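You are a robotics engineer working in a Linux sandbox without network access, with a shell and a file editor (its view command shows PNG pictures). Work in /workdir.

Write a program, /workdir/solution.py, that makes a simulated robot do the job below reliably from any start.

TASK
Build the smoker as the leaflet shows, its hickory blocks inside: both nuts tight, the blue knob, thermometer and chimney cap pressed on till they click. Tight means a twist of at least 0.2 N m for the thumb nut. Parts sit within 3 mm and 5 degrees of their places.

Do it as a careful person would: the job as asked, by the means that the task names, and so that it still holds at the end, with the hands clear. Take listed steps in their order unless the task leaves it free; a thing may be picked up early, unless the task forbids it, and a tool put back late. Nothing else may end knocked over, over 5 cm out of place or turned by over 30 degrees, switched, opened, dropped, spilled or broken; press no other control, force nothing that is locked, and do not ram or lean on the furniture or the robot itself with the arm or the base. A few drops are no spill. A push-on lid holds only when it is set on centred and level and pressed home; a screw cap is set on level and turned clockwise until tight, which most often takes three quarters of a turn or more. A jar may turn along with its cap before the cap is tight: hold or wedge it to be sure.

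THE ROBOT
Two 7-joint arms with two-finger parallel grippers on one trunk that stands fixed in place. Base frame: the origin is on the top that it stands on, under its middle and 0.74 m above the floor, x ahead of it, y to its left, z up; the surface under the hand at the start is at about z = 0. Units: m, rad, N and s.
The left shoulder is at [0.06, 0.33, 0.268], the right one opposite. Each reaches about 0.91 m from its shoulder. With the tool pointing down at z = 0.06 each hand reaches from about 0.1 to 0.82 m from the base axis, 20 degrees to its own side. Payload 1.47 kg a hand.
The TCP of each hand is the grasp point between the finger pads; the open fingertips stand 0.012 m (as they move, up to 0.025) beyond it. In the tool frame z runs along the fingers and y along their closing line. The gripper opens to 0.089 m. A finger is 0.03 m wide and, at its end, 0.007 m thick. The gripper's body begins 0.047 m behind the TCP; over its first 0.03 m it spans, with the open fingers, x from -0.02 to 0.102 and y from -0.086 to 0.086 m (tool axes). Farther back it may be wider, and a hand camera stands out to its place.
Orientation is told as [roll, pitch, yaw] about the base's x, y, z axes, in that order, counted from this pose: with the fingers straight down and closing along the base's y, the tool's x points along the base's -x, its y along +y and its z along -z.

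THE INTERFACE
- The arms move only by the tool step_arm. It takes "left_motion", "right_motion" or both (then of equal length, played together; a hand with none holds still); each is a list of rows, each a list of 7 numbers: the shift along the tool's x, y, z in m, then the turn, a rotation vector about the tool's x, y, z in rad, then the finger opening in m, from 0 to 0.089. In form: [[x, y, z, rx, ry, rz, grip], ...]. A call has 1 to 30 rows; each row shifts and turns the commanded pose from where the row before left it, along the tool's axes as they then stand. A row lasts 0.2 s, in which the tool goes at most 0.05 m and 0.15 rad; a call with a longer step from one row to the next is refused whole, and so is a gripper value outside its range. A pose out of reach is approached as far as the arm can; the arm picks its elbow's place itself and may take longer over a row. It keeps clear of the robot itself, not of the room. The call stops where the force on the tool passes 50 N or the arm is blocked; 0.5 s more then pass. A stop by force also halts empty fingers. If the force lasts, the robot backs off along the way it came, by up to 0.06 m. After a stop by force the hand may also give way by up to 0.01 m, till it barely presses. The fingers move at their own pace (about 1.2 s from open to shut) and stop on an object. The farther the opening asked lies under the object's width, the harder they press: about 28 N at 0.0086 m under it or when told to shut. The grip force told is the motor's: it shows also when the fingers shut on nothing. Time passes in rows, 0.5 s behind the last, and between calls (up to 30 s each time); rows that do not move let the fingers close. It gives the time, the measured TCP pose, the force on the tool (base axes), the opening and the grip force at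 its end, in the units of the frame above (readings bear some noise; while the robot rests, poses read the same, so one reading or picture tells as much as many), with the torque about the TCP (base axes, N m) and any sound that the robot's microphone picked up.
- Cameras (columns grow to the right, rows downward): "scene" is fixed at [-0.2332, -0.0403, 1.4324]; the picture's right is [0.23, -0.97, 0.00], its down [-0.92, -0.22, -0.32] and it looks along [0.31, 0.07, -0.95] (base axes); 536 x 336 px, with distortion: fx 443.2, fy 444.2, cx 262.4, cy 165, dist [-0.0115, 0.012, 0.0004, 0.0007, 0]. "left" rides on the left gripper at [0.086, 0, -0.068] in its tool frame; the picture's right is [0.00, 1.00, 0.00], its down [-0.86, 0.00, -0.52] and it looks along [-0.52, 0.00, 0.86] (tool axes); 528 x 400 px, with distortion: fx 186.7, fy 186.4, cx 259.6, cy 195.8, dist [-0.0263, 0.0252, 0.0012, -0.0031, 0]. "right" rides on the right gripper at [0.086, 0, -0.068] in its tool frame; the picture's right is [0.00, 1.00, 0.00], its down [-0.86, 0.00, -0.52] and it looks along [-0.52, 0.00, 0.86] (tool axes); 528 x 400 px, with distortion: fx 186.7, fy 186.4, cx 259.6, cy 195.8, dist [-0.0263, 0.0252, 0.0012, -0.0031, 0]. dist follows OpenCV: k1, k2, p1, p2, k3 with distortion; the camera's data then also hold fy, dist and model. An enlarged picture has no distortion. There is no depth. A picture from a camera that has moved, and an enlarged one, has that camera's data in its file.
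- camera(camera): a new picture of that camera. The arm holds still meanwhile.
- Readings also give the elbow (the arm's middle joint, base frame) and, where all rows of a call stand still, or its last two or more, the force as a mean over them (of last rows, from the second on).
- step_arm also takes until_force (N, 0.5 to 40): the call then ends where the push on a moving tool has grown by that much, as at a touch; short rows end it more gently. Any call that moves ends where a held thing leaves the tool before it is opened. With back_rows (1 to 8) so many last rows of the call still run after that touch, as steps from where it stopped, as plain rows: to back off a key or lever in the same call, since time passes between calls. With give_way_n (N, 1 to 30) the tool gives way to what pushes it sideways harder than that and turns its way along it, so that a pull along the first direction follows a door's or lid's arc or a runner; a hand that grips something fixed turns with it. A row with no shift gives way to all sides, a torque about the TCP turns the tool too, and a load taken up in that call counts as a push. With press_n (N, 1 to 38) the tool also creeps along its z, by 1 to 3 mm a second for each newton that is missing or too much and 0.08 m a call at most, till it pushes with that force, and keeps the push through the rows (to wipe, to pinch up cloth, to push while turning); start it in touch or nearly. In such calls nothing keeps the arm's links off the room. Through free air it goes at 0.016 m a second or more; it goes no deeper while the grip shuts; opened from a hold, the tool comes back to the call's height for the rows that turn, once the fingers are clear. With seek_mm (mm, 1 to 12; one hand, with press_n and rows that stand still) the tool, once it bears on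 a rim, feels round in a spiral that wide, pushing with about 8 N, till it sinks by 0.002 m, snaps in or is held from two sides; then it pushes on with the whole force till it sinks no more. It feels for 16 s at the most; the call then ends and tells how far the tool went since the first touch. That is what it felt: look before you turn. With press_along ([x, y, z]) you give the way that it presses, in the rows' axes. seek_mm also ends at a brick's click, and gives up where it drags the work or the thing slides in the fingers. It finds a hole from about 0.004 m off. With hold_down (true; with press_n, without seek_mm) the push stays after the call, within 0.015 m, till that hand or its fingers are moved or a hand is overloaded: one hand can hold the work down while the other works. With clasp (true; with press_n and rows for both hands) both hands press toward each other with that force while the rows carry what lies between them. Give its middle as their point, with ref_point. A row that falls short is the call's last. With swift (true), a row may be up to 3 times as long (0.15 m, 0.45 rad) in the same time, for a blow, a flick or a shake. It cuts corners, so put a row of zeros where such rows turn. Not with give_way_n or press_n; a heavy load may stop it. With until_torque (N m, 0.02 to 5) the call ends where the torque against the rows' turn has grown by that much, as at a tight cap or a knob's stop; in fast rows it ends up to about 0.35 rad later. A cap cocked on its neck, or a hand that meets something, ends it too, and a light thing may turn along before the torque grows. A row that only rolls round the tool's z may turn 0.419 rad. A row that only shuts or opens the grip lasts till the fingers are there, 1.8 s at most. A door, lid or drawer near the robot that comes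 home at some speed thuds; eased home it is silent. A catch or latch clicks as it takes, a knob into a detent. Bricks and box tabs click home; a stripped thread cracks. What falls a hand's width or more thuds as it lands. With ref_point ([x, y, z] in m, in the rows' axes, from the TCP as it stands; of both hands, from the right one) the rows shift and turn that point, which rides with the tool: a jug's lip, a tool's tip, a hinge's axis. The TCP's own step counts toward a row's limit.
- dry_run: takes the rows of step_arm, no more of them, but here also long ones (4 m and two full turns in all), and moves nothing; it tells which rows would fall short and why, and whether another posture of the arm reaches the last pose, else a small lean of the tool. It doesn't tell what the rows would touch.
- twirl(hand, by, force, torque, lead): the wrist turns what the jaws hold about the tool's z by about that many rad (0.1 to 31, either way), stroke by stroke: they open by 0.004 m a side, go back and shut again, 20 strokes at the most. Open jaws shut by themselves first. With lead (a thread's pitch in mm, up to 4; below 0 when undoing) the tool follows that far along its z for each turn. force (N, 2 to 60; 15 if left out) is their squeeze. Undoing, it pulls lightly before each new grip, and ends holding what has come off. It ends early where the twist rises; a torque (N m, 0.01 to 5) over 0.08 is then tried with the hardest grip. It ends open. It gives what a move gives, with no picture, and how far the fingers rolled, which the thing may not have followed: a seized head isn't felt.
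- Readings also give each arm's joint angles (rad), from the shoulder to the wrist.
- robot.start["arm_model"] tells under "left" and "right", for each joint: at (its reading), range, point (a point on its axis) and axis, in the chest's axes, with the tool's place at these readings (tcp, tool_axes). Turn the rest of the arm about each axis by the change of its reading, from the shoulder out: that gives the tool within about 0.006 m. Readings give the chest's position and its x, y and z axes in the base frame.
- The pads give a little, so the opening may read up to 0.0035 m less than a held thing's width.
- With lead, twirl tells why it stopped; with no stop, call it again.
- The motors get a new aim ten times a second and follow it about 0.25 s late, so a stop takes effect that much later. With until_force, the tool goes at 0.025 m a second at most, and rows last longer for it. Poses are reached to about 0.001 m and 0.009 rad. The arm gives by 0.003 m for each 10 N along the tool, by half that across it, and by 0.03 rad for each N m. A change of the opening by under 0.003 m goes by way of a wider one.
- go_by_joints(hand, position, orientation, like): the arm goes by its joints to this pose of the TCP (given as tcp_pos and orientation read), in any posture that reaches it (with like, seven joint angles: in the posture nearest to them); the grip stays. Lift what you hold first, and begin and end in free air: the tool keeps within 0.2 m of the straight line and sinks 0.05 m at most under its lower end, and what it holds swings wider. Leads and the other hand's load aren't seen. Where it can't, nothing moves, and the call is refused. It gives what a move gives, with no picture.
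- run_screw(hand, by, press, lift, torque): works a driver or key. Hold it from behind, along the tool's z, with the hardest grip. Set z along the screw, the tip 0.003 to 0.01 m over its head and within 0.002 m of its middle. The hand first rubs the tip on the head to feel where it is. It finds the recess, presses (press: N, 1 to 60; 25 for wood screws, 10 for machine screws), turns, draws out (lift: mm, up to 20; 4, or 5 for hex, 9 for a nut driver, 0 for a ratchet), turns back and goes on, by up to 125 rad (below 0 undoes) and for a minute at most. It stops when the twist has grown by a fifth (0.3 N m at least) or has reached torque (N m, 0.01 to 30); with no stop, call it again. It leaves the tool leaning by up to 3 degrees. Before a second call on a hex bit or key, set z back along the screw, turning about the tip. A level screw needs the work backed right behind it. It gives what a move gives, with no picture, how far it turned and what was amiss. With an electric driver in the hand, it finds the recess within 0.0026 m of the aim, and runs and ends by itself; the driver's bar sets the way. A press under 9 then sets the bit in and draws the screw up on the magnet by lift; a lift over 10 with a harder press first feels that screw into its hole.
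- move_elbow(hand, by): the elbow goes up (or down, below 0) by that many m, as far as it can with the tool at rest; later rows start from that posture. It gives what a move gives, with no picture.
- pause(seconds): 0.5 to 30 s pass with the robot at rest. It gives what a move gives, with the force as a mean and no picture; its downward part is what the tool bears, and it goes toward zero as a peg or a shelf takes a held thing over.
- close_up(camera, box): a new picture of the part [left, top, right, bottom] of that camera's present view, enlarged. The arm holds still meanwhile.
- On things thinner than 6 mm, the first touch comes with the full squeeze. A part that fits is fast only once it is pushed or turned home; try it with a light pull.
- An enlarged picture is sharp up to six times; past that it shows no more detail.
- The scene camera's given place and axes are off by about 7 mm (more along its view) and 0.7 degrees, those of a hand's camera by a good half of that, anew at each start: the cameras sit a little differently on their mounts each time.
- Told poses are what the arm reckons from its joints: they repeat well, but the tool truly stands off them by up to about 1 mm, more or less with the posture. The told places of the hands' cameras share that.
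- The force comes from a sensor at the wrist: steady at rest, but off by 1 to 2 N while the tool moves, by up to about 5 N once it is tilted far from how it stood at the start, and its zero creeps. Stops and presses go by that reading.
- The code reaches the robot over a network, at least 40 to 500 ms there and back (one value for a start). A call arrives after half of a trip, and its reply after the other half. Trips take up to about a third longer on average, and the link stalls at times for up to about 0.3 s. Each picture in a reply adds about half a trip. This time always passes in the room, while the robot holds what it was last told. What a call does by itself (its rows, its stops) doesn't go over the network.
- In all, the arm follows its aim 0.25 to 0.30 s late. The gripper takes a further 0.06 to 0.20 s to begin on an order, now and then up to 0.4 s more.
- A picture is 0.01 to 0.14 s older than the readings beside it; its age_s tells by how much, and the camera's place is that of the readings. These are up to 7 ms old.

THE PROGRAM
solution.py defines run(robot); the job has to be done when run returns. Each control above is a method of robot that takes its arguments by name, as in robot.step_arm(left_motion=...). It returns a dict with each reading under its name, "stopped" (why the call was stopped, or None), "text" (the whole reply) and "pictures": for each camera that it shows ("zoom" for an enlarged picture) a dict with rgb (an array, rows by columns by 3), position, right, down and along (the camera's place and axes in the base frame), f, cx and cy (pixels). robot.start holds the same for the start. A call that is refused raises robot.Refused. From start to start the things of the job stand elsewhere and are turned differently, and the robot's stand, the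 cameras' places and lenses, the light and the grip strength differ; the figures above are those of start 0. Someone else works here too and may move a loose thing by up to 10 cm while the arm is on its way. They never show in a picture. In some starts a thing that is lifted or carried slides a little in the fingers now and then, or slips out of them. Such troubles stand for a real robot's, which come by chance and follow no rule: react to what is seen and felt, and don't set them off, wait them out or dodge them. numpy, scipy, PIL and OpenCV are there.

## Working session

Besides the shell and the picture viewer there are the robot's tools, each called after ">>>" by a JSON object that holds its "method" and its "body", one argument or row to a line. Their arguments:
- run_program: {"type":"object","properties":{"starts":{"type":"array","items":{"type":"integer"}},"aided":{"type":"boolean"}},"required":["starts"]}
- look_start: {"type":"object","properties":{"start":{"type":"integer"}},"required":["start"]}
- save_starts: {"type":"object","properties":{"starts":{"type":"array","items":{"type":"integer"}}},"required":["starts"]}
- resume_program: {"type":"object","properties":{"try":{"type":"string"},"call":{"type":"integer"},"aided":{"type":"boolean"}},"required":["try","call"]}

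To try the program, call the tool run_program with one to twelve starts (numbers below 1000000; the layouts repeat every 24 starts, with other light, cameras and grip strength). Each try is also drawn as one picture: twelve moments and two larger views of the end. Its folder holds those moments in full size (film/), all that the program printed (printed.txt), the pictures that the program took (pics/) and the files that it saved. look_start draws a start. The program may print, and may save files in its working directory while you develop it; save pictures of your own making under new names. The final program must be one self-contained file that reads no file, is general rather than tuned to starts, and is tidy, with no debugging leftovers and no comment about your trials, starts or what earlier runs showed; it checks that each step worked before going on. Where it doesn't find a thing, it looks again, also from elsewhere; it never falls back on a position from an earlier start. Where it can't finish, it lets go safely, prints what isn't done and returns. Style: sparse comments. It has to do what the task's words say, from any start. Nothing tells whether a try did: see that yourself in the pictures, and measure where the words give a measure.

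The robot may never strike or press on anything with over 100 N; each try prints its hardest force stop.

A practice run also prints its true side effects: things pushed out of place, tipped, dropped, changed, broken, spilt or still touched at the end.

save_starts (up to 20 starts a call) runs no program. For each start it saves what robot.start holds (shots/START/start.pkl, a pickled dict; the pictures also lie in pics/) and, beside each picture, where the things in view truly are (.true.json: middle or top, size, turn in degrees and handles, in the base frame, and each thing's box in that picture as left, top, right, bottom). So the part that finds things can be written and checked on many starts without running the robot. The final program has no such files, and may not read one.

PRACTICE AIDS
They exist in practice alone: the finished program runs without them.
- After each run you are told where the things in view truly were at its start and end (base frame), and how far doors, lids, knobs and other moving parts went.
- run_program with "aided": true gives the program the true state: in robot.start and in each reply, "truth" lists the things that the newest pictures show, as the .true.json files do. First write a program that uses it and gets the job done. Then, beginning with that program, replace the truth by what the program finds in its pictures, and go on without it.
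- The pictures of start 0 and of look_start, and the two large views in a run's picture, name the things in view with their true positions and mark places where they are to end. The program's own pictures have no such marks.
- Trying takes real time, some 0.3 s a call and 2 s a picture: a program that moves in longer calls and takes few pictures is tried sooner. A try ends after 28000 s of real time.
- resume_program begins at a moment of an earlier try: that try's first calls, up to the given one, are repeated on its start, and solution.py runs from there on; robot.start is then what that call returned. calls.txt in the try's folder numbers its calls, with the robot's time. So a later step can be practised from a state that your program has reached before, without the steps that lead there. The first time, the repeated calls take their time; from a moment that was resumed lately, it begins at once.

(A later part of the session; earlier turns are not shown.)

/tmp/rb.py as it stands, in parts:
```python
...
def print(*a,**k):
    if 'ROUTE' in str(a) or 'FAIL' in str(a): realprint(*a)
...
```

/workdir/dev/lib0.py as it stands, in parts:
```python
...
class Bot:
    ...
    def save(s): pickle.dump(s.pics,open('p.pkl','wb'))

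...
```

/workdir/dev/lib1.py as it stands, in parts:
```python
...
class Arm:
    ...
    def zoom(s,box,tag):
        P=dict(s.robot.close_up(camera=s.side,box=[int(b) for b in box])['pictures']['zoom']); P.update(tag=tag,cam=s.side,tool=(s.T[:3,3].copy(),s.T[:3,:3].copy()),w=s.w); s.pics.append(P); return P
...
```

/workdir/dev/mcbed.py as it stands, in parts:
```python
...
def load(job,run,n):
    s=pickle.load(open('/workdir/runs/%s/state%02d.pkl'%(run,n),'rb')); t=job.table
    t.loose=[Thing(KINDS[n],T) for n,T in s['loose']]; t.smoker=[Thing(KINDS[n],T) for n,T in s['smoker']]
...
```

```bash
cd /workdir && cp solution.py dev/final_041.py && python3 dev/ends.py 041; cat dev/ends.py; ls runs/041_start212; head -5 runs/041_start212/calls.txt
```

```text
start212 6; start213 6; start214 6; start215 6; start216 6; start217 6; start218 6; start219 6; start220 6; start221 6; start222 6; start223 6; import sys,glob
from PIL import Image, ImageDraw
runs=sorted(glob.glob('/workdir/runs/%s_*'%sys.argv[1])); W,H=400,250
out=Image.new('RGB',(4*W,3*H))
for k,r in enumerate(runs):
    im=Image.open(sorted(glob.glob(r+'/film/*'))[-1]).convert('RGB').resize((W,H)); ImageDraw.Draw(im).text((4,4),r[-8:],fill='yellow'); out.paste(im,(k%4*W,k//4*H))
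    print(r[-8:],sum('twirl' in l for l in open(r+'/calls.txt')),end='; ')
out.save('/tmp/o.png')
calls.txt
film
film.png
pics
printed.txt
solution.py
1 4.4 s go_by_joints
2 4.5 s close_up
3 6.0 s go_by_joints
4 6.1 s close_up
5 7.5 s go_by_joints
```

View /tmp/o.png

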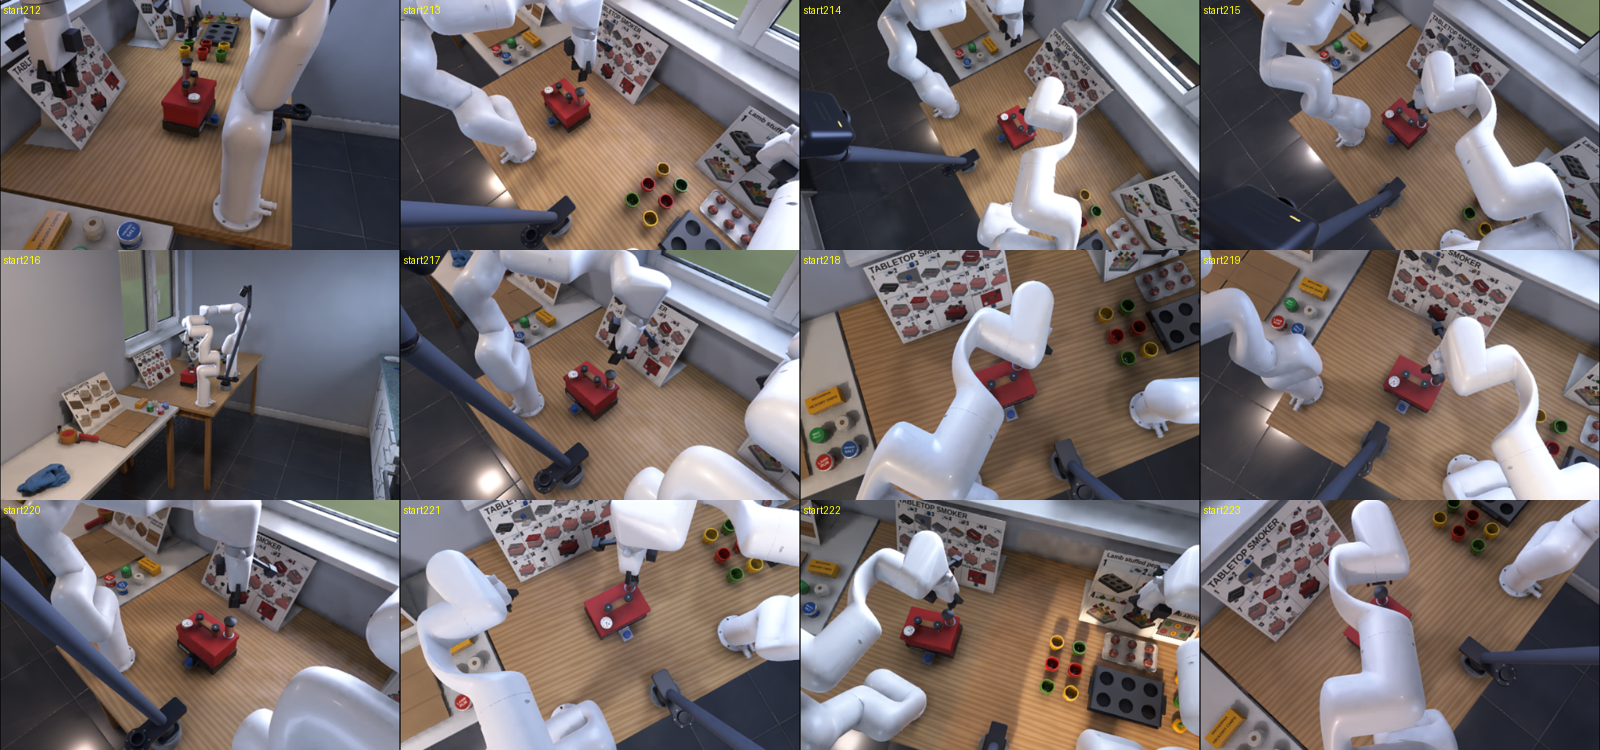

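```bash
cd /workdir && ls runs/041_start214/pics | wc -l; ls runs/041_start214/pics | head -80 | tr '\n' ' '; echo; ls runs/041_start214/film; sed -n 1,140p runs/041_start214/calls.txt | tr '\n' ';'
```

```text
312
000_left.json 000_left.png 000_right.json 000_right.png 000_scene.json 000_scene.png 002_zoom.json 002_zoom.png 005_zoom.json 005_zoom.png 007_zoom.json 007_zoom.png 009_zoom.json 009_zoom.png 012_zoom.json 012_zoom.png 014_zoom.json 014_zoom.png 016_zoom.json 016_zoom.png 019_zoom.json 019_zoom.png 021_zoom.json 021_zoom.png 023_zoom.json 023_zoom.png 026_zoom.json 026_zoom.png 028_zoom.json 028_zoom.png 030_zoom.json 030_zoom.png 033_zoom.json 033_zoom.png 036_zoom.json 036_zoom.png 038_zoom.json 038_zoom.png 041_zoom.json 041_zoom.png 043_zoom.json 043_zoom.png 047_zoom.json 047_zoom.png 050_zoom.json 050_zoom.png 052_zoom.json 052_zoom.png 055_zoom.json 055_zoom.png 059_zoom.json 059_zoom.png 065_zoom.json 065_zoom.png 072_zoom.json 072_zoom.png 073_zoom.json 073_zoom.png 084_zoom.json 084_zoom.png 087_zoom.json 087_zoom.png 093_zoom.json 093_zoom.png 098_zoom.json 098_zoom.png 099_zoom.json 099_zoom.png 103_zoom.json 103_zoom.png 106_zoom.json 106_zoom.png 110_zoom.json 110_zoom.png 115_zoom.json 115_zoom.png 121_zoom.json 121_zoom.png 122_zoom.json 122_zoom.png 
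00_0s.png
01_24s.png
02_90s.png
03_146s.png
04_185s.png
05_281s.png
06_381s.png
07_528s.png
08_653s.png
09_813s.png
10_1221s.png
11_1323s.png
1 4.4 s go_by_joints;2 4.5 s close_up;3 6.3 s go_by_joints;4 6.4 s close_up;5 7.9 s go_by_joints;6 8.0 s close_up;7 9.7 s go_by_joints;8 9.8 s close_up;9 11.3 s go_by_joints;10 11.4 s close_up;11 13.0 s go_by_joints;12 13.1 s close_up;13 14.6 s go_by_joints;14 14.7 s close_up;15 17.8 s go_by_joints;16 17.9 s close_up;17 19.5 s go_by_joints;18 19.6 s close_up;19 21.1 s go_by_joints;20 21.3 s close_up;21 23.6 s go_by_joints;22 23.7 s close_up;23 25.9 s go_by_joints;24 26.1 s close_up;25 27.8 s go_by_joints;26 27.9 s close_up;27 30.2 s go_by_joints;28 30.3 s close_up;29 43.7 s go_by_joints;30 43.8 s close_up;31 46.5 s go_by_joints;32 46.6 s close_up;33 49.5 s go_by_joints;34 49.6 s close_up;35 52.2 s go_by_joints;36 52.3 s close_up;37 78.4 s go_by_joints;38 81.4 s go_by_joints;39 81.5 s close_up;40 84.2 s go_by_joints;41 84.3 s close_up;42 87.2 s go_by_joints;43 87.3 s close_up;44 89.9 s go_by_joints;45 90.0 s close_up;46 121.6 s go_by_joints;47 123.5 s step_arm;48 123.6 s close_up;49 123.9 s dry_run;50 124.9 s step_arm;51 127.3 s step_arm;52 129.0 s step_arm;53 129.1 s close_up;54 130.4 s step_arm;55 132.0 s step_arm;56 135.6 s go_by_joints;57 138.3 s go_by_joints;58 139.3 s step_arm;59 139.5 s close_up;60 139.9 s close_up;61 141.0 s step_arm;62 145.7 s step_arm;63 146.6 s step_arm;64 148.4 s step_arm;65 149.7 s step_arm;66 152.9 s go_by_joints;67 154.7 s go_by_joints;68 155.7 s step_arm;69 155.8 s close_up;70 158.4 s go_by_joints;71 159.9 s step_arm;72 160.0 s close_up;73 160.5 s dry_run;74 161.7 s step_arm;75 164.2 s step_arm;76 166.9 s step_arm;77 167.0 s close_up;78 168.4 s step_arm;79 169.7 s step_arm;80 171.2 s go_by_joints;81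 172.3 s step_arm;82 172.4 s close_up;83 173.2 s close_up;84 174.6 s step_arm;85 178.4 s step_arm;86 178.5 s close_up;87 180.3 s step_arm;88 181.6 s step_arm;89 181.7 s close_up;90 185.3 s go_by_joints;91 186.8 s step_arm;92 186.9 s close_up;93 187.2 s dry_run;94 188.2 s step_arm;95 190.8 s step_arm;96 192.5 s step_arm;97 192.6 s close_up;98 193.9 s step_arm;99 195.1 s step_arm;100 197.7 s go_by_joints;101 198.7 s step_arm;102 198.8 s close_up;103 199.3 s close_up;104 200.4 s step_arm;105 203.7 s step_arm;106 203.8 s close_up;107 209.1 s step_arm;108 210.4 s step_arm;109 211.8 s step_arm;110 213.2 s step_arm;111 213.3 s close_up;112 216.4 s go_by_joints;113 217.4 s step_arm;114 217.5 s close_up;115 217.8 s dry_run;116 218.9 s step_arm;117 221.3 s step_arm;118 223.1 s step_arm;119 223.2 s close_up;120 224.6 s step_arm;121 225.8 s step_arm;122 228.2 s go_by_joints;123 229.0 s step_arm;124 229.1 s close_up;125 229.6 s close_up;126 230.7 s step_arm;127 234.6 s step_arm;128 234.7 s close_up;129 252.3 s step_arm;130 253.4 s step_arm;131 253.5 s close_up;132 255.3 s step_arm;133 256.1 s step_arm;134 257.1 s go_by_joints;135 257.9 s step_arm;136 258.1 s close_up;137 258.5 s close_up;138 259.7 s step_arm;139 263.5 s step_arm;140 263.6 s close_up;
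```

View /workdir/runs/041_start214/film.png

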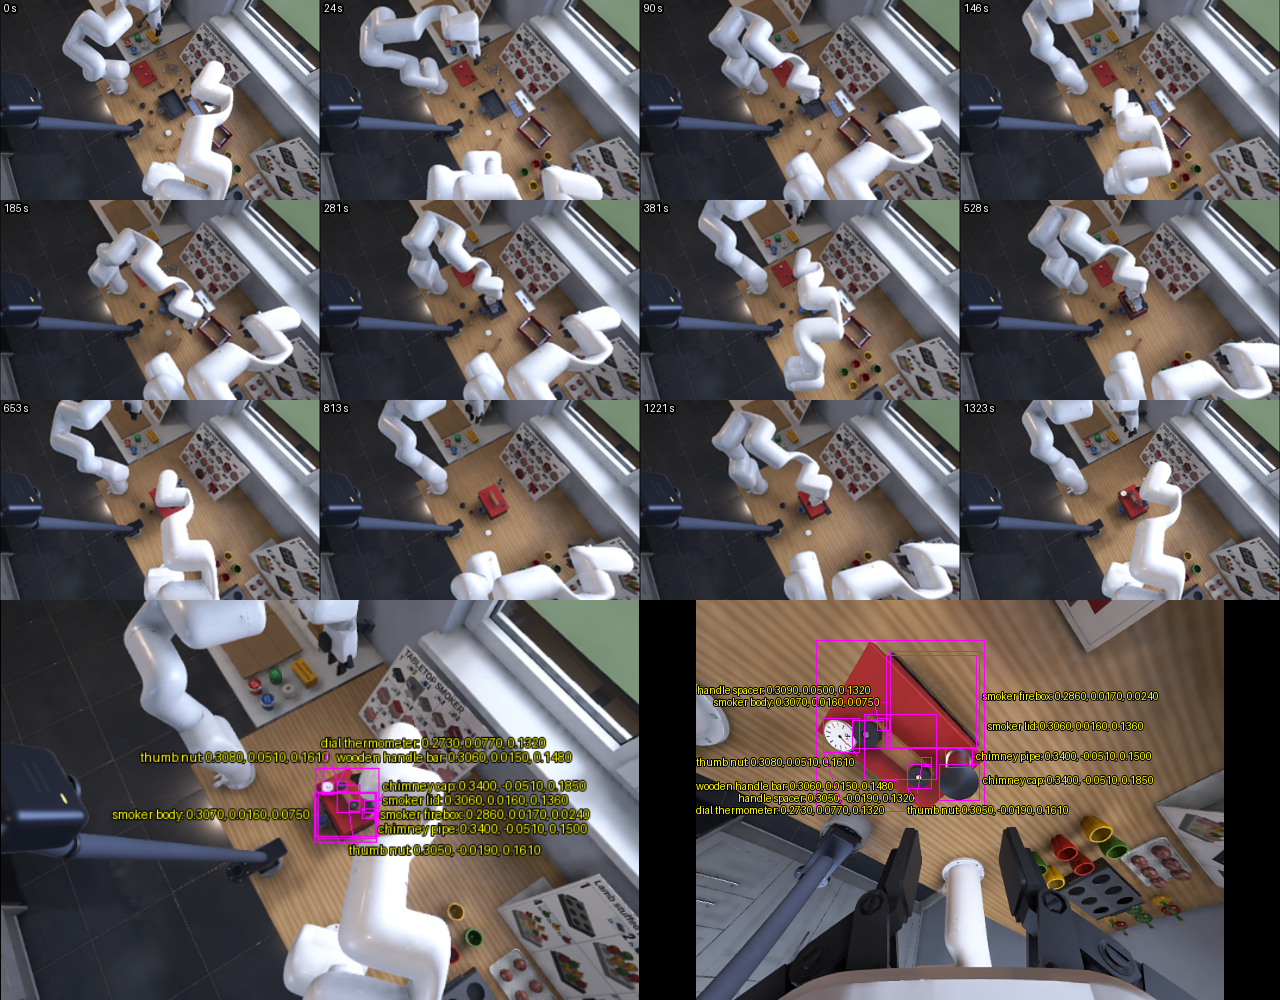

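```bash
cd /workdir && sed -n 1130,1842p solution.py | cut -c1-200 | sed -n 260,720p
```

```text
        self.went(arm, arm.stopped in (None, SHORT) and not too_low())

    def reaches(self, arm, goal, ask=True):
        try:
            self.travel(arm, goal, ask)
        except Trouble:
            return False
        return True

    def went(self, arm, arrived=True):
        if arm.load and not arm.holds():
            raise Trouble(f"the {arm.load.kind.name} slipped out of the fingers")
        if not arrived:
            arm.setbacks.append(arm.T)
            raise Trouble(f"the {arm.side} arm was stopped: {arm.stopped}")

    def over(self, arm, goal):
        """The tool's pose with the load over its goal, and both clear of everything."""
        T, points = raised(goal @ inv(arm.hold), 0.025), arm.bulk()
        for _ in range(30):
            if self.table.gaps(apply(T, points), arm.load, 0.02).min() >= 0.02:
                break
            T = raised(T, 5 * MM)
        return T

    # ---- finding the parts

    def glance(self, arm, stations, height=0.38):
        views = []
        for x, y, lean in stations:
            T = pose(x, y * arm.outward, height, PI) @ twist([0, 0, 0, 0, lean, 0]) @ DOWN @ pose(*-MOUNT[:3, 3])
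            if arm.chain.off_pillars(T) > 0.01 and self.reaches(arm, T):
                views.append(arm.view([108, 0, 412, 230], self.table.fixtures))
        return views

    def by_the_kit(self, arm, stations):
        middle = [thing.T[1, 3] for thing in self.table.smoker[:1]]
        return [s for s in stations if any(abs(s[1] * arm.outward - y) < KIT_SPREAD for y in middle)]

    def search(self, views, kinds, bounds=TABLE_BOUNDS):
        chart = Chart(views, *bounds)
        sightings = [sighting for kind in kinds for sighting in chart.sightings(kind)]
        self.table.map_out(views)
        self.table.enter(sightings)
        self.table.map_out([])

    def calibrate(self, arm, survey):
        """Finds how the arm's camera truly sits, from pictures of a large part taken all round."""
        shoulder = arm.chain.shoulder[:2]
        for thing in sorted(self.table.smoker + self.table.loose, key=lambda thing: (
                abs(norm(thing.T[:2, 3] - shoulder) - 0.4) + 0.1 * (thing.kind is not FIREBOX))):
            bearing = np.arctan2(*(thing.T[:2, 3] - shoulder)[::-1])
            views, points = [], apply(thing.T, thing.shape.points)
            for turn, aside, z in ((-2.3, 0.06, 0.22), (-0.8, -0.03, 0.13), (0.8, 0.06, 0.22), (2.3, -0.03, 0.13)):
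                if self.reaches(arm, pose(*thing.T[:2, 3], z, bearing + turn + PI) @ pose(0, aside) @ DOWN):
                    views.append(arm.view_of(points, self.table.fixtures, 15 * MM))
            if len(views) < 3:
                continue
            distant = [view for view in survey if view.shows(points).mean() > 0.8]
            correction, T, borne = max(
                (calibrate(thing.shape, T, views + distant, inv(MOUNT) @ pose(z=z * MM) @ MOUNT)
                 for T in both_ways(thing.kind, thing.T) for z in range(-12, 13, 4)),
                key=lambda trial: trial[2][:len(views)].sum())
            if borne[:len(views)].mean() > 0.56 and borne[:len(views)].min() > 0.45:
                arm.correct_camera(correction)
                thing.T = arm.shift @ T
                for view in survey:
                    view.T = arm.shift @ view.T @ correction
                return

    def explore(self):
        views = {}
        for arm in self.arms:
            views[arm] = self.glance(arm, NEAR_STATIONS)
            arm.wood = wood_tone(views[arm])
            for view in views[arm]:
                view.wood = arm.wood
        self.search(sum(views.values(), []), [FIREBOX, BODY, LID, DRIP_PAN, WOOD_PAN])
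        for arm in self.arms:
            views[arm] += self.glance(arm, self.by_the_kit(arm, FAR_STATIONS))
            self.calibrate(arm, views[arm])
        self.table.loose, self.table.smoker = [], []
        self.search(sum(views.values(), []), KIT)
        for aside in (0.06, -0.05):
            if self.table.missing():
                self.search_anew(aside)
        if not self.table.smoker:
            raise Trouble("no firebox was found")

    def search_anew(self, aside, fallen=None):
        views = []
        for arm in self.arms:
            stations = [(x - aside / 2, y - abs(aside), lean) for x, y, lean in NEAR_STATIONS] + FAR_STATIONS
            corners = apply(self.table.smoker[0].T, SMOKER_CORNERS) if fallen else []
            stations += [(x, y * arm.outward, 0) for x, y, _ in corners if y * arm.outward > -0.12]
            views += self.glance(arm, self.by_the_kit(arm, stations) or stations[:3], 0.35)
        self.search(views, [kind for kind in KIT if kind is not fallen])
        if fallen:
            self.search_fallen(fallen, views, TABLE_BOUNDS)

    def views_around(self, T):
        """Pictures of the table around a place, first by the arm that is better placed."""
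        x, y = T[:2, 3]
        for arm in sorted(self.arms, key=lambda arm: abs(norm(T[:2, 3] - arm.chain.shoulder[:2]) - 0.3)):
            stations = [(min(x + dx, 0.5), (y + dy) * arm.outward, 0.26 * (x + dx > 0.5))
                        for dx, dy in ((0.14, -0.07), (0.04, 0), (0.14, 0.07))]
            views = self.glance(arm, self.by_the_kit(arm, stations), 0.35)
            yield views

    def search_near(self, thing, fell):
        """Looks for a loose part around the place where it was last."""
        kinds = {other.kind for other in [thing, *self.table.loose] if apart(other.T, thing.T) < 0.25}
        bounds = np.clip(thing.T[:2, 3] + [[-0.25], [0.25]], *TABLE_BOUNDS)
        for views in self.views_around(thing.T):
            self.search(views, [kind for kind in KIT if kind in kinds and not (fell and kind is thing.kind)], bounds)
            if thing.kind not in self.table.missing() or self.search_fallen(thing.kind, views, bounds):
                return

    def search_fallen(self, kind, views, bounds):
        guesses = self.table.fallen(kind, views, *bounds)
        for _ in range(3):
            near = [guess for guess in guesses if norm(guess.middle() - guesses[0].middle()) < 0.025]
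            if near and self.look_closely(near[0], [guess.T for guess in near[:8]], views):
                self.table.loose.append(near[0])
                return True
            guesses = [guess for guess in guesses if guess not in near]
        return False

    def look_closely(self, thing, guesses, distant=()):
        """Tries these poses of a part against pictures from three sides; tells whether one of them holds."""
        kind, shape, thing.T, views = thing.kind, thing.shape, guesses[0], []
        arm, stations = viewpoints(self.table, self.able_arms(), thing)
        points, blinds = apply(thing.T, shape.points), self.table.fixtures + self.table.solids(thing)
        for _ in range(5):
            if stations and len(views) < 3 and self.reaches(arm, stations[0]):
                views.append(arm.view_of(points, blinds, 15 * MM))
            stations = [T for T in stations if apart(T @ MOUNT, stations[0] @ MOUNT) > 0.11]
        views, about = views or distant, pose(*thing.middle())
        guesses = guesses + [about @ pose(yaw=PI) @ inv(about) @ T for T in guesses if abs(T[2, 2]) < 0.5]
        fits = [settle(shape, slide(shape, T, views, 7 * MM, 0.2), views, ASKEW, blurs=blurs)
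                for T in guesses for blurs in (BLURS, (4, 2, *BLURS))]
        T = max(fits, key=lambda T: evidence(shape, T, views) * (1 if tilt_of(T) < 0.6 else 0.9))
        on_table = abs(T[2, 3]) + tilt_of(T) * kind.radius < 3 * MM
        thing.T = levelled(T, 0) if on_table else T
        borne, doubt = borne_out(shape, T, views), min(off_hue(kind, T, views), MIRROR_DOUBT if kind in SHINY else 3)
        return borne.sum() / max(np.count_nonzero(borne), 1) - 0.3 * doubt > 0.52

    def search_smoker(self):
        """Looks for the whole smoker around the place where it was last."""
        top = [part for part in self.table.smoker if part.kind in (FIREBOX, BODY, LID)][-1]
        whole = self.table.whole(top)
        for views in self.views_around(top.T):
            found = Chart(views, top.T[:2, 3] - 0.25, top.T[:2, 3] + 0.25, top.T[2, 3]).candidates(top.kind, 4)
            found = [T @ pose(yaw=PI * (T[:2, 0] @ top.T[:2, 0] < 0)) for _, T in found]
            found = [settle(whole, slide(whole, T, views, 5 * MM, 0.03), views, LYING) for T in found]
            T = max(found, key=lambda T: support(whole, T, views))
            if support(top.shape, T, views) > 0.42:
                return self.table.move_smoker(T @ inv(top.T))

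    def measure(self, arm, thing, reach):
        """The part's pose in a new picture, and how well the picture bears it out."""
        shape, others = thing.shape, self.table.solids(thing)
        views = [arm.view_of(apply(thing.T, shape.points), self.table.fixtures + others, reach + 4 * MM)]
        T = slide(shape, thing.T, views, reach, 0.05)
        starts = [thing.T, T] + [T @ aside for aside in WALL_ASIDE if thing.kind.large]
        freedom = ASKEW if thing.kind in (BODY, LID) else LYING
        T = max((settle(shape, start, views, freedom, blurs=BLURS) for start in starts),
                key=lambda fit: support(shape, fit, views) - 8 * apart(fit, thing.T))
        return T, support(shape, T, views), views

    def measure_smoker(self, arm, base, earlier=()):
        """Finds the smoker as a whole, and then this part of it, in a new picture and in earlier ones that agree."""
        firebox = self.table.smoker[0]
        whole = self.table.whole(firebox)
        blinds = self.table.fixtures + [(thing.shape, thing.T) for thing in self.table.loose]
        view = arm.view_of(apply(base.T, base.shape.points), blinds, max(0.085 - base.kind.radius, 0.01))
        fits = []
        for views, reach in (([*earlier, view], 0), ([view], 25 * MM)):
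            T = slide(whole, firebox.T, views, reach, 0.15) if reach else firebox.T
            move = settle(whole, slide(whole, T, views, 8 * MM, 0.05), views, LYING, blurs=(1, 0.5)) @ inv(firebox.T)
            others = [(part.shape, move @ part.T) for part in self.table.smoker if part is not base]
            T = slide(base.shape, move @ base.T, views, 3.5 * MM, 0.015, others)
            T = settle(base.shape, T, views, LYING, others, (0.5, 0.25, 0.15))
            fits.append((support(base.shape, T, [view], others) - 2 * reach, T, move))
            if fits[0][0] > 0.55:
                break
        borne, T, move = max(fits, key=lambda fit: fit[0])
        if borne < 0.4:
            raise SmokerMoved("the smoker is not where it was")
        self.table.move_smoker(move)
        base.T = T
        return view

    def inspect(self, carry, base):
        """Looks at the smoker with the empty hand, for a large part will hide much of it."""
        arm, tool = carry.arm, at_height(carry.target @ carry.tool, base.T[2, 3] + base.shape.top() + 0.11)
        centred = pose(*base.T[:2, 3], tool[2, 3], yaw_of(tool @ DOWN)) @ pose(0.025) @ DOWN
        self.travel(arm, tool if arm.chain.solve(raised(centred, 0.02)) is None else centred)
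        arm.fingers(WIDEST)
        return self.measure_smoker(arm, base)

    def measure_load(self, arm, blocked=False):
        """Finds how the part sits in the fingers, and later whether it has slid or swung in them."""
        thing, shape = arm.load, arm.load.shape
        points = apply(arm.load_pose(), shape.points)
        views = [arm.view_of(np.vstack([points, points - [0, 0, 8 * MM]]), self.table.solids(thing))]
        thing.T = T = arm.load_pose()
        if sum(len(traces.points) for traces in trace(views, shape, T, MM)) < 20:
            return
        if arm.evidence is None:
            across = np.vstack([np.c_[MM * arm.T[:3, :2].T, np.zeros((2, 3))], LYING[2] / 2])
            T = fit = settle(shape, T, views, across, blurs=BLURS)
            arm.evidence = evidence(shape, T, views)
        else:
            fit = slipped(thing, arm.T @ pose(z=0.012), views)
            slid, still = evidence(shape, fit, views), evidence(shape, T, views)
            moved = norm(apply(fit, shape.points) - apply(T, shape.points)).max()
            margin = 1.2 if blocked and thing.kind.large else 1.65
            if moved > 2.2 * MM and slid > max(margin * still, 0.4 * arm.evidence):
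                T = fit
        if support(shape, fit, views) < (0.33 if thing.kind.large else 0.5):
            raise Trouble(f"the {thing.kind.name} does not sit right in the fingers")
        thing.T, arm.hold = T, inv(arm.T) @ T

    # ---- handling the parts

    def pick(self, carry, thing):
        arm, thing.T = carry.arm, carry.source
        arm.setbacks.append(thing.T @ carry.tool)
        if not self.reaches(arm, backed(thing.T @ carry.tool, 0.07)):
            raise Replan(f"the {arm.side} hand did not get to the {thing.kind.name}")
        arm.fingers(carry.widen(self.table, thing, thing.T))
        T, borne, views = self.measure(arm, thing, 8 * MM)
        if borne - 0.1 * min(off_colour(thing.kind, T, views), 3) < 0.42:
            raise Trouble(f"the {thing.kind.name} is not where it was")
        if (inv(T) @ right_way_round(thing.kind, T, views))[0, 0] < 0:
            thing.T = T @ pose(yaw=PI)
            raise Replan(f"the {thing.kind.name} lies the other way round")
        thing.T = carry.source = T
        near, tool = backed(T @ carry.tool, 0.045), T @ carry.tool
        if not arm.can_glide(near, tool):
            raise Replan(f"the {arm.side} hand cannot take the {thing.kind.name} this way")
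        self.went(arm, arm.glide(near))
        self.went(arm, arm.glide(tool, until_force=8))
        arm.fingers(0)
        if not arm.holds():
            raise Trouble(f"the fingers missed the {thing.kind.name}")
        arm.load, arm.hold, arm.evidence = thing, inv(arm.T) @ T, None
        self.measure_load(arm)
        arm.setbacks.pop()
        self.rise(arm, self.way_up(arm, arm.aim, arm.aim[2, 3] + 0.03), 0.015)

    def hover(self, arm, goal):
        """Brings the load over its goal so that the camera sees both."""
        back = 0.04 * (arm.load.kind is LID)
        self.travel(arm, self.over(arm, goal) @ pose(-1.5 * back, 0, -back))
        self.measure_load(arm)

    def lower(self, arm, goal, force=5, beyond=5 * MM, pace=2.5 * MM):
        """Lowers the load till it bears; gives its height over the goal."""
        arm.glide(raised(goal @ inv(arm.hold), -beyond), pace, until_force=force)
        self.went(arm)
        return arm.load_pose()[2, 3] - goal[2, 3]

    def insert(self, arm, goal, step):
        """Lowers the load into its seat, feeling for the way in if it bears on a rim; tells whether it is in."""
        seat, last = goal, np.inf
        for _ in range(3):
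            blocked = self.lower(arm, goal) > step.caught
            if blocked or step.kind.large:
                self.measure_load(arm, blocked)
            T = arm.load_pose()
            if "snap" in arm.heard or step.holds(T, seat):
                return True
            if T[2, 3] > last - 1.5 * MM or tilt_of(T) * step.kind.radius > 5 * MM or apart(T, goal) > 2.5 * MM:
                break
            last = T[2, 3]
            if step.kind.large:
                arm.jiggle()
            else:
                arm.seek()
            self.went(arm)
            goal = at_height(arm.aim @ arm.hold, goal[2, 3])
        return False

    def click(self, arm, goal):
        for force in (8, 16, 26):
            if "snap" not in arm.heard:
                self.lower(arm, at_height(arm.aim @ arm.hold, goal[2, 3]), force, (3 + force / 3) * MM, 5 * MM)
        arm.glide(at_height(arm.aim, (goal @ inv(arm.hold))[2, 3]))
        return "snap" in arm.heard

    def tighten(self, arm):
        """Runs the nut down its stud and tells whether it is tight; one that jams or spins is turned off again."""
        centred = levelled(arm.load_pose(), arm.load_pose()[2, 3]) @ arm.carry.tool @ pose(0, -arm.hold[1, 3])
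        if norm(untwist(inv(centred) @ arm.T) * [1, 1, 0.5, 0.04, 0.04, 0]) > 1.5 * MM:
            arm.fingers(arm.carry.opening)
            arm.glide(centred)
        for rounds in range(1, 6):
            arm.twirl(15, torque=TIGHT, lead=PITCH)
            if "torque asked for" in arm.text:
                break
        if 1 < rounds < 5:
            return True
        for _ in range(min(rounds, 3)):
            arm.twirl(-15, lead=-PITCH)
        arm.fingers(0)
        self.went(arm)
        return False

    def fasten(self, arm, goal, step):
        if step.fastening == "click":
            return self.click(arm, goal)
        return step.fastening != "thread" or self.tighten(arm)

    def let_go(self, arm):
        thing, arm.load = arm.load, None
        thing.T = arm.load_pose()
        # Opened wide, the fingers can wedge between the bars of a grate.
        wide = 0 if thing.kind is GRATE else arm.carry.widen(self.table, thing, thing.T)
        arm.fingers(max(wide, arm.width + 3.3 * MM))

    def release(self, arm):
        self.let_go(arm)
        arm.glide(raised(arm.aim, 0.07))

    def fit(self, carry, thing, base, step):
        """Takes the part, seats it, and makes it fast or looks whether it lies right."""
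        arm, place = carry.arm, inv(base.T) @ carry.target
        earlier = [self.inspect(carry, base)] if thing.kind.large else []
        self.pick(carry, thing)
        arm.setbacks.append(carry.target @ carry.tool)
        for attempt in range(3):
            self.hover(arm, base.T @ place)
            self.measure_smoker(arm, base, earlier if attempt < 2 else [])
            goal, arm.heard = base.T @ place, ""
            above = self.over(arm, goal)
            if norm(untwist(inv(above) @ goal @ carry.tool)[3:]) > 0.35:
                break
            self.went(arm, arm.glide(above))
            if self.insert(arm, goal, step) and self.fasten(arm, goal, step):
                self.release(arm)
                if step.fastening:
                    return
                thing.T = levelled(thing.T, goal[2, 3])
                T, borne, _ = self.measure(arm, thing, 3 * MM)
                if borne > 0.5 and apart(T, thing.T) < 3.5 * MM and step.holds(T, goal):
                    return
                raise Trouble(f"the {thing.kind.name} may not lie right")
            self.went(arm, arm.glide(at_height(arm.aim, above[2, 3]), pace=0.01))
        raise Trouble(f"the {thing.kind.name} does not go into its place")

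    def relay(self, carry, thing):
        arm, goal = carry.arm, carry.target
        self.pick(carry, thing)
        self.hover(arm, goal)
        self.went(arm, arm.glide(self.over(arm, goal)))
        self.went(arm, self.lower(arm, goal) < 7 * MM)
        self.release(arm)
        thing.T = goal

    def unload(self, arm):
        """Frees the hand; what it still holds goes back to where it was taken."""
        if arm.load and arm.holds():
            tool = arm.carry.source @ arm.carry.tool
            if apart(tool, arm.aim) > 3 * MM and not self.reaches(arm, raised(tool, 0.06)):
                tool = at_height(arm.aim, tool[2, 3])
            if arm.holds():
                arm.glide(tool, until_force=5)
        if arm.load:
            self.let_go(arm)
        else:
            arm.fingers(max(arm.carry.opening, arm.width + 5 * MM))
        if self.table.gaps(apply(arm.T, arm.bulk())).min() < 0.02:
            arm.glide(backed(arm.aim, 0.05))

    def recover(self, thing, seat, step, fell):
        """Finds a part again; tells whether it lies in its seat and needs no more."""
        self.table.loose.remove(thing)
        last = thing.T
        if fell and apart(last, seat) < 0.03:
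            if self.look_closely(thing, [levelled(last, seat[2, 3] + rise * MM) for rise in (0, 6, 12, 20)]):
                self.table.loose.append(thing)
                return step.holds(thing.T, seat) and not step.fastening
        self.search_near(Thing(thing.kind, last), fell)
        return False

    def next_part(self, kind, base):
        for aside in (0.03, -0.05, 0.06):
            if not any(thing.kind is kind for thing in self.table.loose):
                self.search_anew(aside, kind)
        things = [thing for thing in self.table.loose if thing.kind is kind]
        if not things:
            raise Trouble(f"no {kind.name} was found")
        return min(things, key=lambda thing: apart(thing.T, base.T) - thing.tipped())

    def attempt(self, thing, base, step):
        """Moves the part on, to its seat if that can be done; tells whether it is fitted."""
        carry, direct = plan(self.table, self.able_arms(), thing, base.T @ step.seat, step.fastening == "thread")
        if not carry:
            print(f"no hand can get at the {thing.kind.name} as it seems to lie")
            return self.recover(thing, base.T @ step.seat, step, True)
        arm, fell = carry.arm, thing.tipped()
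        arm.carry, arm.hold = carry, None
        try:
            if direct:
                self.fit(carry, thing, base, step)
                return True
            self.relay(carry, thing)
            if not fell:
                return False
        except Replan as trouble:
            print(trouble)
            return False
        except Trouble as trouble:
            print(trouble)
            fell = fell or arm.hold is not None or len(arm.setbacks) > 1
            self.unload(arm)
            if isinstance(trouble, SmokerMoved):
                self.search_smoker()
        return self.recover(thing, base.T @ step.seat, step, fell)

    def mount(self, step):
        base = next(thing for thing in self.table.smoker if thing.kind is step.base)
        for arm in self.arms:
            arm.setbacks.clear()
        for _ in range(14):
            thing = self.next_part(step.kind, base)
            if self.attempt(thing, base, step):
                thing.T = base.T @ step.seat
                self.table.loose.remove(thing)
                self.table.smoker.append(thing)
                return
        raise Trouble(f"the {step.kind.name} could not be fitted")

    def withdraw(self):
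        for arm in self.arms:
            if arm.load:
                self.unload(arm)
            if arm.aim[2, 3] < 0.3:
                arm.glide(at_height(arm.aim, 0.3))


def run(robot):
    job = Job(robot)
    try:
        job.explore()
        for step in STEPS:
            job.mount(step)
        print("The smoker is built.")
    except (Trouble, robot.Refused) as trouble:
        left = STEPS[max(len(job.table.smoker) - 1, 0):]
        print(f"Stopped: {trouble}. Not fitted: {', '.join(step.kind.name for step in left)}.")
    job.withdraw()
```

```bash
cd /workdir && cat runs/041_start214/pics/121_zoom.json; echo; grep -n "^STEPS" -A22 solution.py; cat > /tmp/sheet.py <<'E'
import sys,glob
from PIL import Image, ImageDraw
r=sys.argv[1]; a,b=int(sys.argv[2]),int(sys.argv[3])
fs=[f for f in sorted(glob.glob(r+'/pics/*zoom.png')) if a<=int(f.split('/')[-1][:3])<=b]
W,H=200,150; n=8
out=Image.new('RGB',(n*W,(len(fs)+n-1)//n*H))
for k,f in enumerate(fs):
    im=Image.open(f).convert('RGB'); im.thumbnail((W,H)); ImageDraw.Draw(im).text((4,4),f.split('/')[-1][:3],fill='yellow'); out.paste(im,(k%n*W,k//n*H))
out.save('/tmp/s.png')
E
python3 /tmp/sheet.py runs/041_start214 100 270
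```

```text
{"position": [0.3051, -0.0265, 0.1605], "right": [-0.9982, 0.0592, 0.0046], "down": [0.0531, 0.8547, 0.5165], "along": [0.0266, 0.5158, -0.8563], "f": 881.6, "cx": 284.5, "cy": 51.2, "age_s": 0.053}
395:STEPS = [
396-    Step(KNOB, FIREBOX, 0, -88, 20, "click", 7.5),
397-    Step(WOOD_PAN, FIREBOX, 0, 0, 14),
398-    *(Step(BLOCK, WOOD_PAN, x, 0, 4) for x in (-45.4, -15.15, 15.15, 45.4)),
399-    Step(BODY, FIREBOX, 0, 0, 40),
400-    Step(DRIP_PAN, BODY, 0, 0, 18.5),
401-    *(Step(GRATE, BODY, x, 0, 50) for x in (-42.25, 42.25)),
402-    Step(LID, BODY, 0, 0, 63.5),
403-    *(Step(SPACER, LID, x, 0, 18) for x in (-35, 35)),
404-    Step(BAR, LID, 0, 0, 38),
405-    *(Step(NUT, LID, x, 0, 50, "thread", 10.5) for x in (-35, 35)),
406-    Step(THERMOMETER, LID, -60, -36, 18, "click", 6.2),
407-    Step(PIPE, LID, 64, 36, 18),
408-    Step(CAP, PIPE, 0, 0, 48, "click", 5.5),
409-]
410-
411-# ---------------------------------------------------------------- fitting shapes to pictures
412-
413-class View:
414-    """A picture without distortion, its camera's pose, and the things (shape, pose) that hide parts of it."""
415-
416-    def __init__(self, picture, T, blinds=(), wood=None):
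417-        self.f = np.array([picture["f"], picture.get("fy", picture["f"])])
```

View /tmp/s.png

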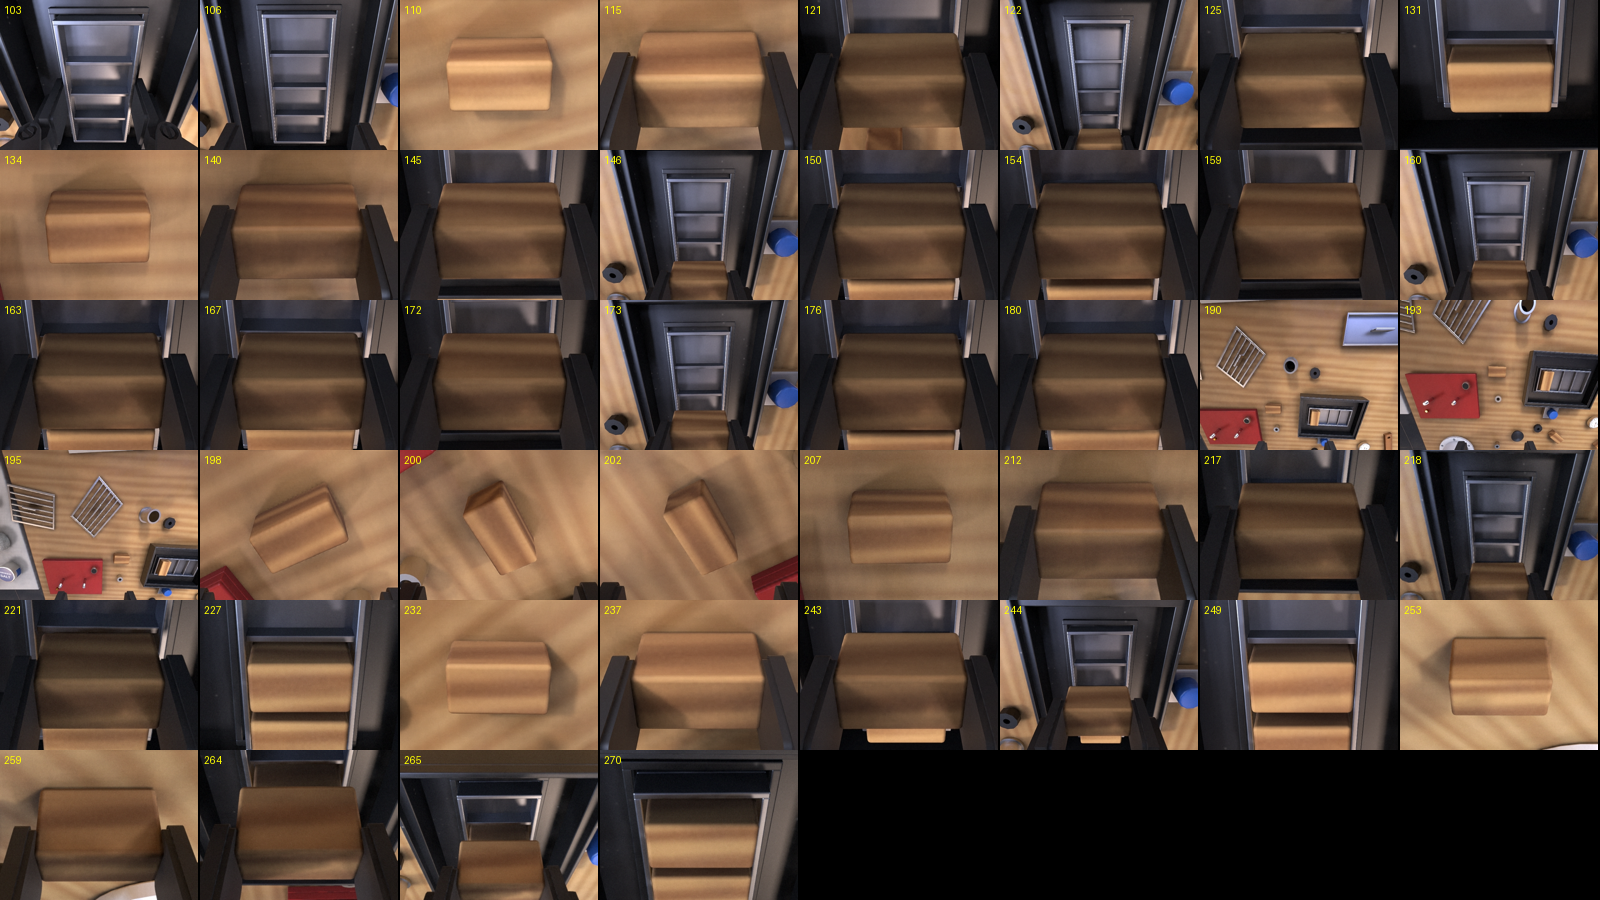

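```bash
cd /workdir && cat > /tmp/blk.py <<'E'
import glob,json,numpy as np
from PIL import Image, ImageDraw
C={212:(.268,-.014,-97),213:(.316,.34,-92),214:(.307,.017,-93),215:(.261,.175,-90),216:(.31,.024,-90),217:(.26,.175,-90),218:(.297,.105,-91),219:(.249,-.028,-91),220:(.31,.125,-90),221:(.318,.017,-90),222:(.315,.319,-88),223:(.31,.126,-90)}
W,H=400,300
out=Image.new('RGB',(4*W,3*H))
for k,(s,(x,y,a)) in enumerate(C.items()):
    a=np.radians(a); P=np.array([[x+d*np.cos(a),y+d*np.sin(a),0.04] for d in (-.0454,-.015,.015,.0454)])
    pick=None
    for f in sorted(glob.glob(f'runs/041_start{s}/pics/*zoom.png')):
        if int(f.split('/')[-1][:3])<150: continue
        j=json.load(open(f[:-3]+'json')); im=Image.open(f).convert('RGB'); A=np.array(im).astype(float)
        q=(P-j['position'])@np.array([j['right'],j['down'],j['along']]).T
        if (q[:,2]<0.08).any() or (q[:,2]>0.3).any(): continue
        u=q[:,0]/q[:,2]*j['f']+j['cx']; v=q[:,1]/q[:,2]*j['f']+j['cy']
        if u.min()<20 or v.min()<20 or u.max()>A.shape[1]-20 or v.max()>A.shape[0]-20: continue
        c=A[v.astype(int),u.astype(int)]
        if ((c[:,0]>1.3*c[:,2])&(c[:,1]>0.55*c[:,0])&(c[:,0]>50)).all(): pick=f; break
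    if pick:
        im.thumbnail((W,H)); ImageDraw.Draw(im).text((4,4),f'{s} '+pick.split('/')[-1][:3],fill='yellow'); out.paste(im,(k%4*W,k//4*H))
    print(s,pick)
out.save('/tmp/b.png')
E
python3 /tmp/blk.py; cmp solution.py runs/041_start212/solution.py && echo same; grep -c "#" solution.py; grep -n "^import\|^from" solution.py; grep -n -i "start [0-9]\|trial\|earlier run\|debug" solution.py
```

```text
212 runs/041_start212/pics/231_zoom.png
213 runs/041_start213/pics/230_zoom.png
214 runs/041_start214/pics/274_zoom.png
215 runs/041_start215/pics/241_zoom.png
216 runs/041_start216/pics/198_zoom.png
217 runs/041_start217/pics/207_zoom.png
218 runs/041_start218/pics/202_zoom.png
219 runs/041_start219/pics/219_zoom.png
220 runs/041_start220/pics/251_zoom.png
221 runs/041_start221/pics/193_zoom.png
222 runs/041_start222/pics/236_zoom.png
223 runs/041_start223/pics/200_zoom.png
same
17
2:from copy import copy
3:from functools import lru_cache
4:from itertools import product
6:import cv2
7:import numpy as np
8:from scipy import fft, ndimage
9:from scipy.optimize import least_squares
10:from scipy.spatial.transform import Rotation
1451:                key=lambda trial: trial[2][:len(views)].sum())
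```

View /tmp/b.png

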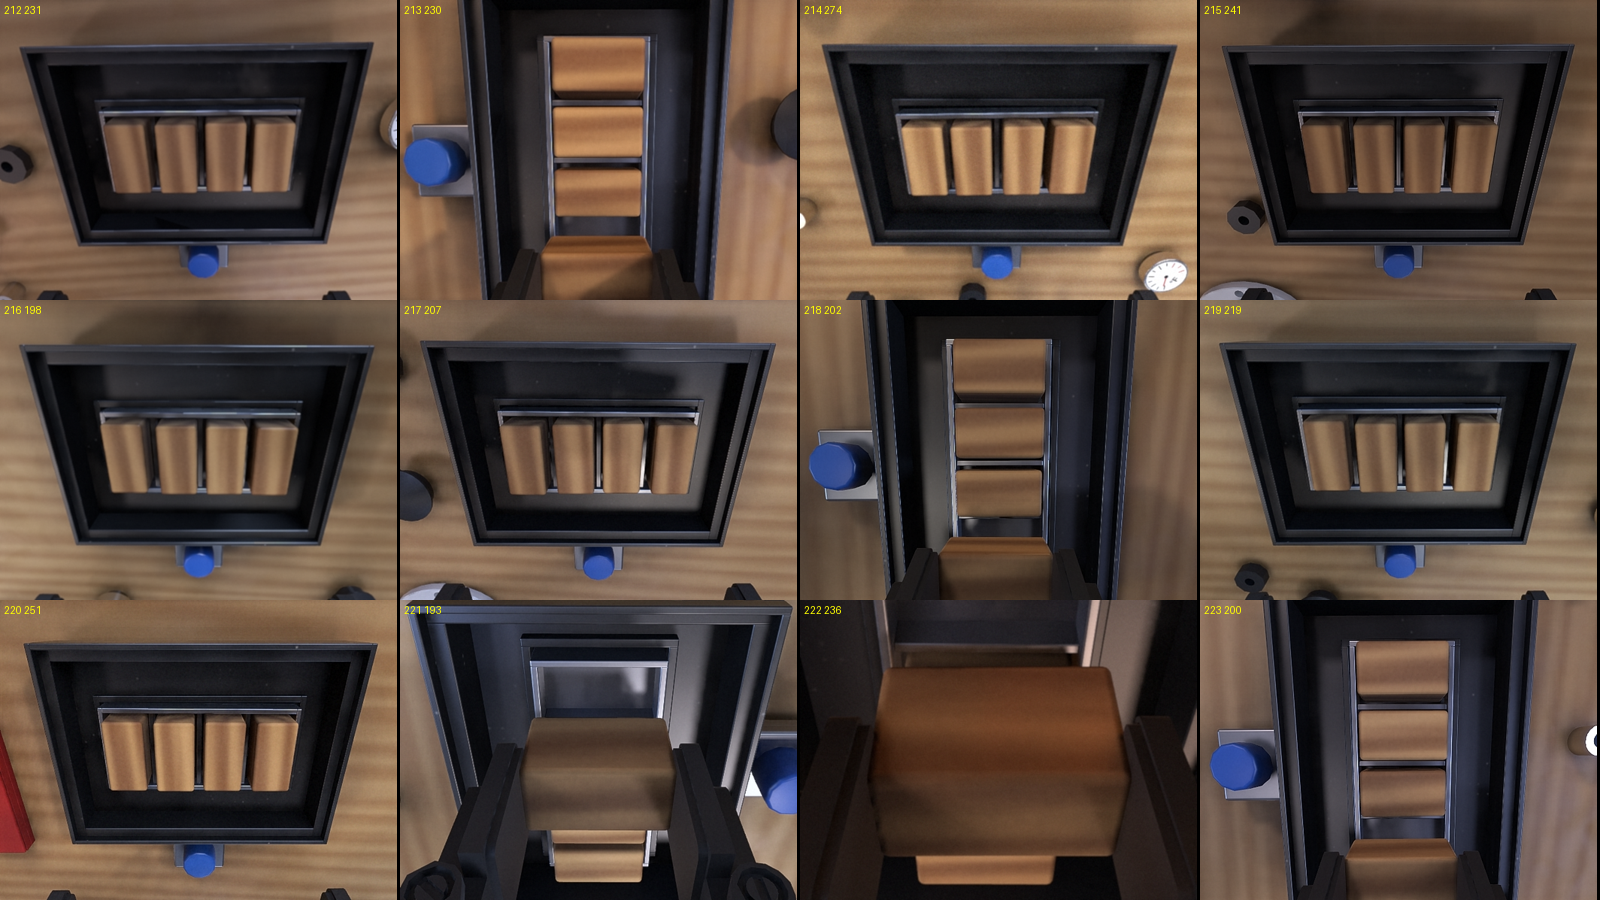

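```bash
cd /workdir && sed -i "s/<150: continue/<={213:233,218:205,221:196,222:240,223:203}.get(s,150): continue/" /tmp/blk.py && python3 /tmp/blk.py >/dev/null
```

```text
(no output)
```

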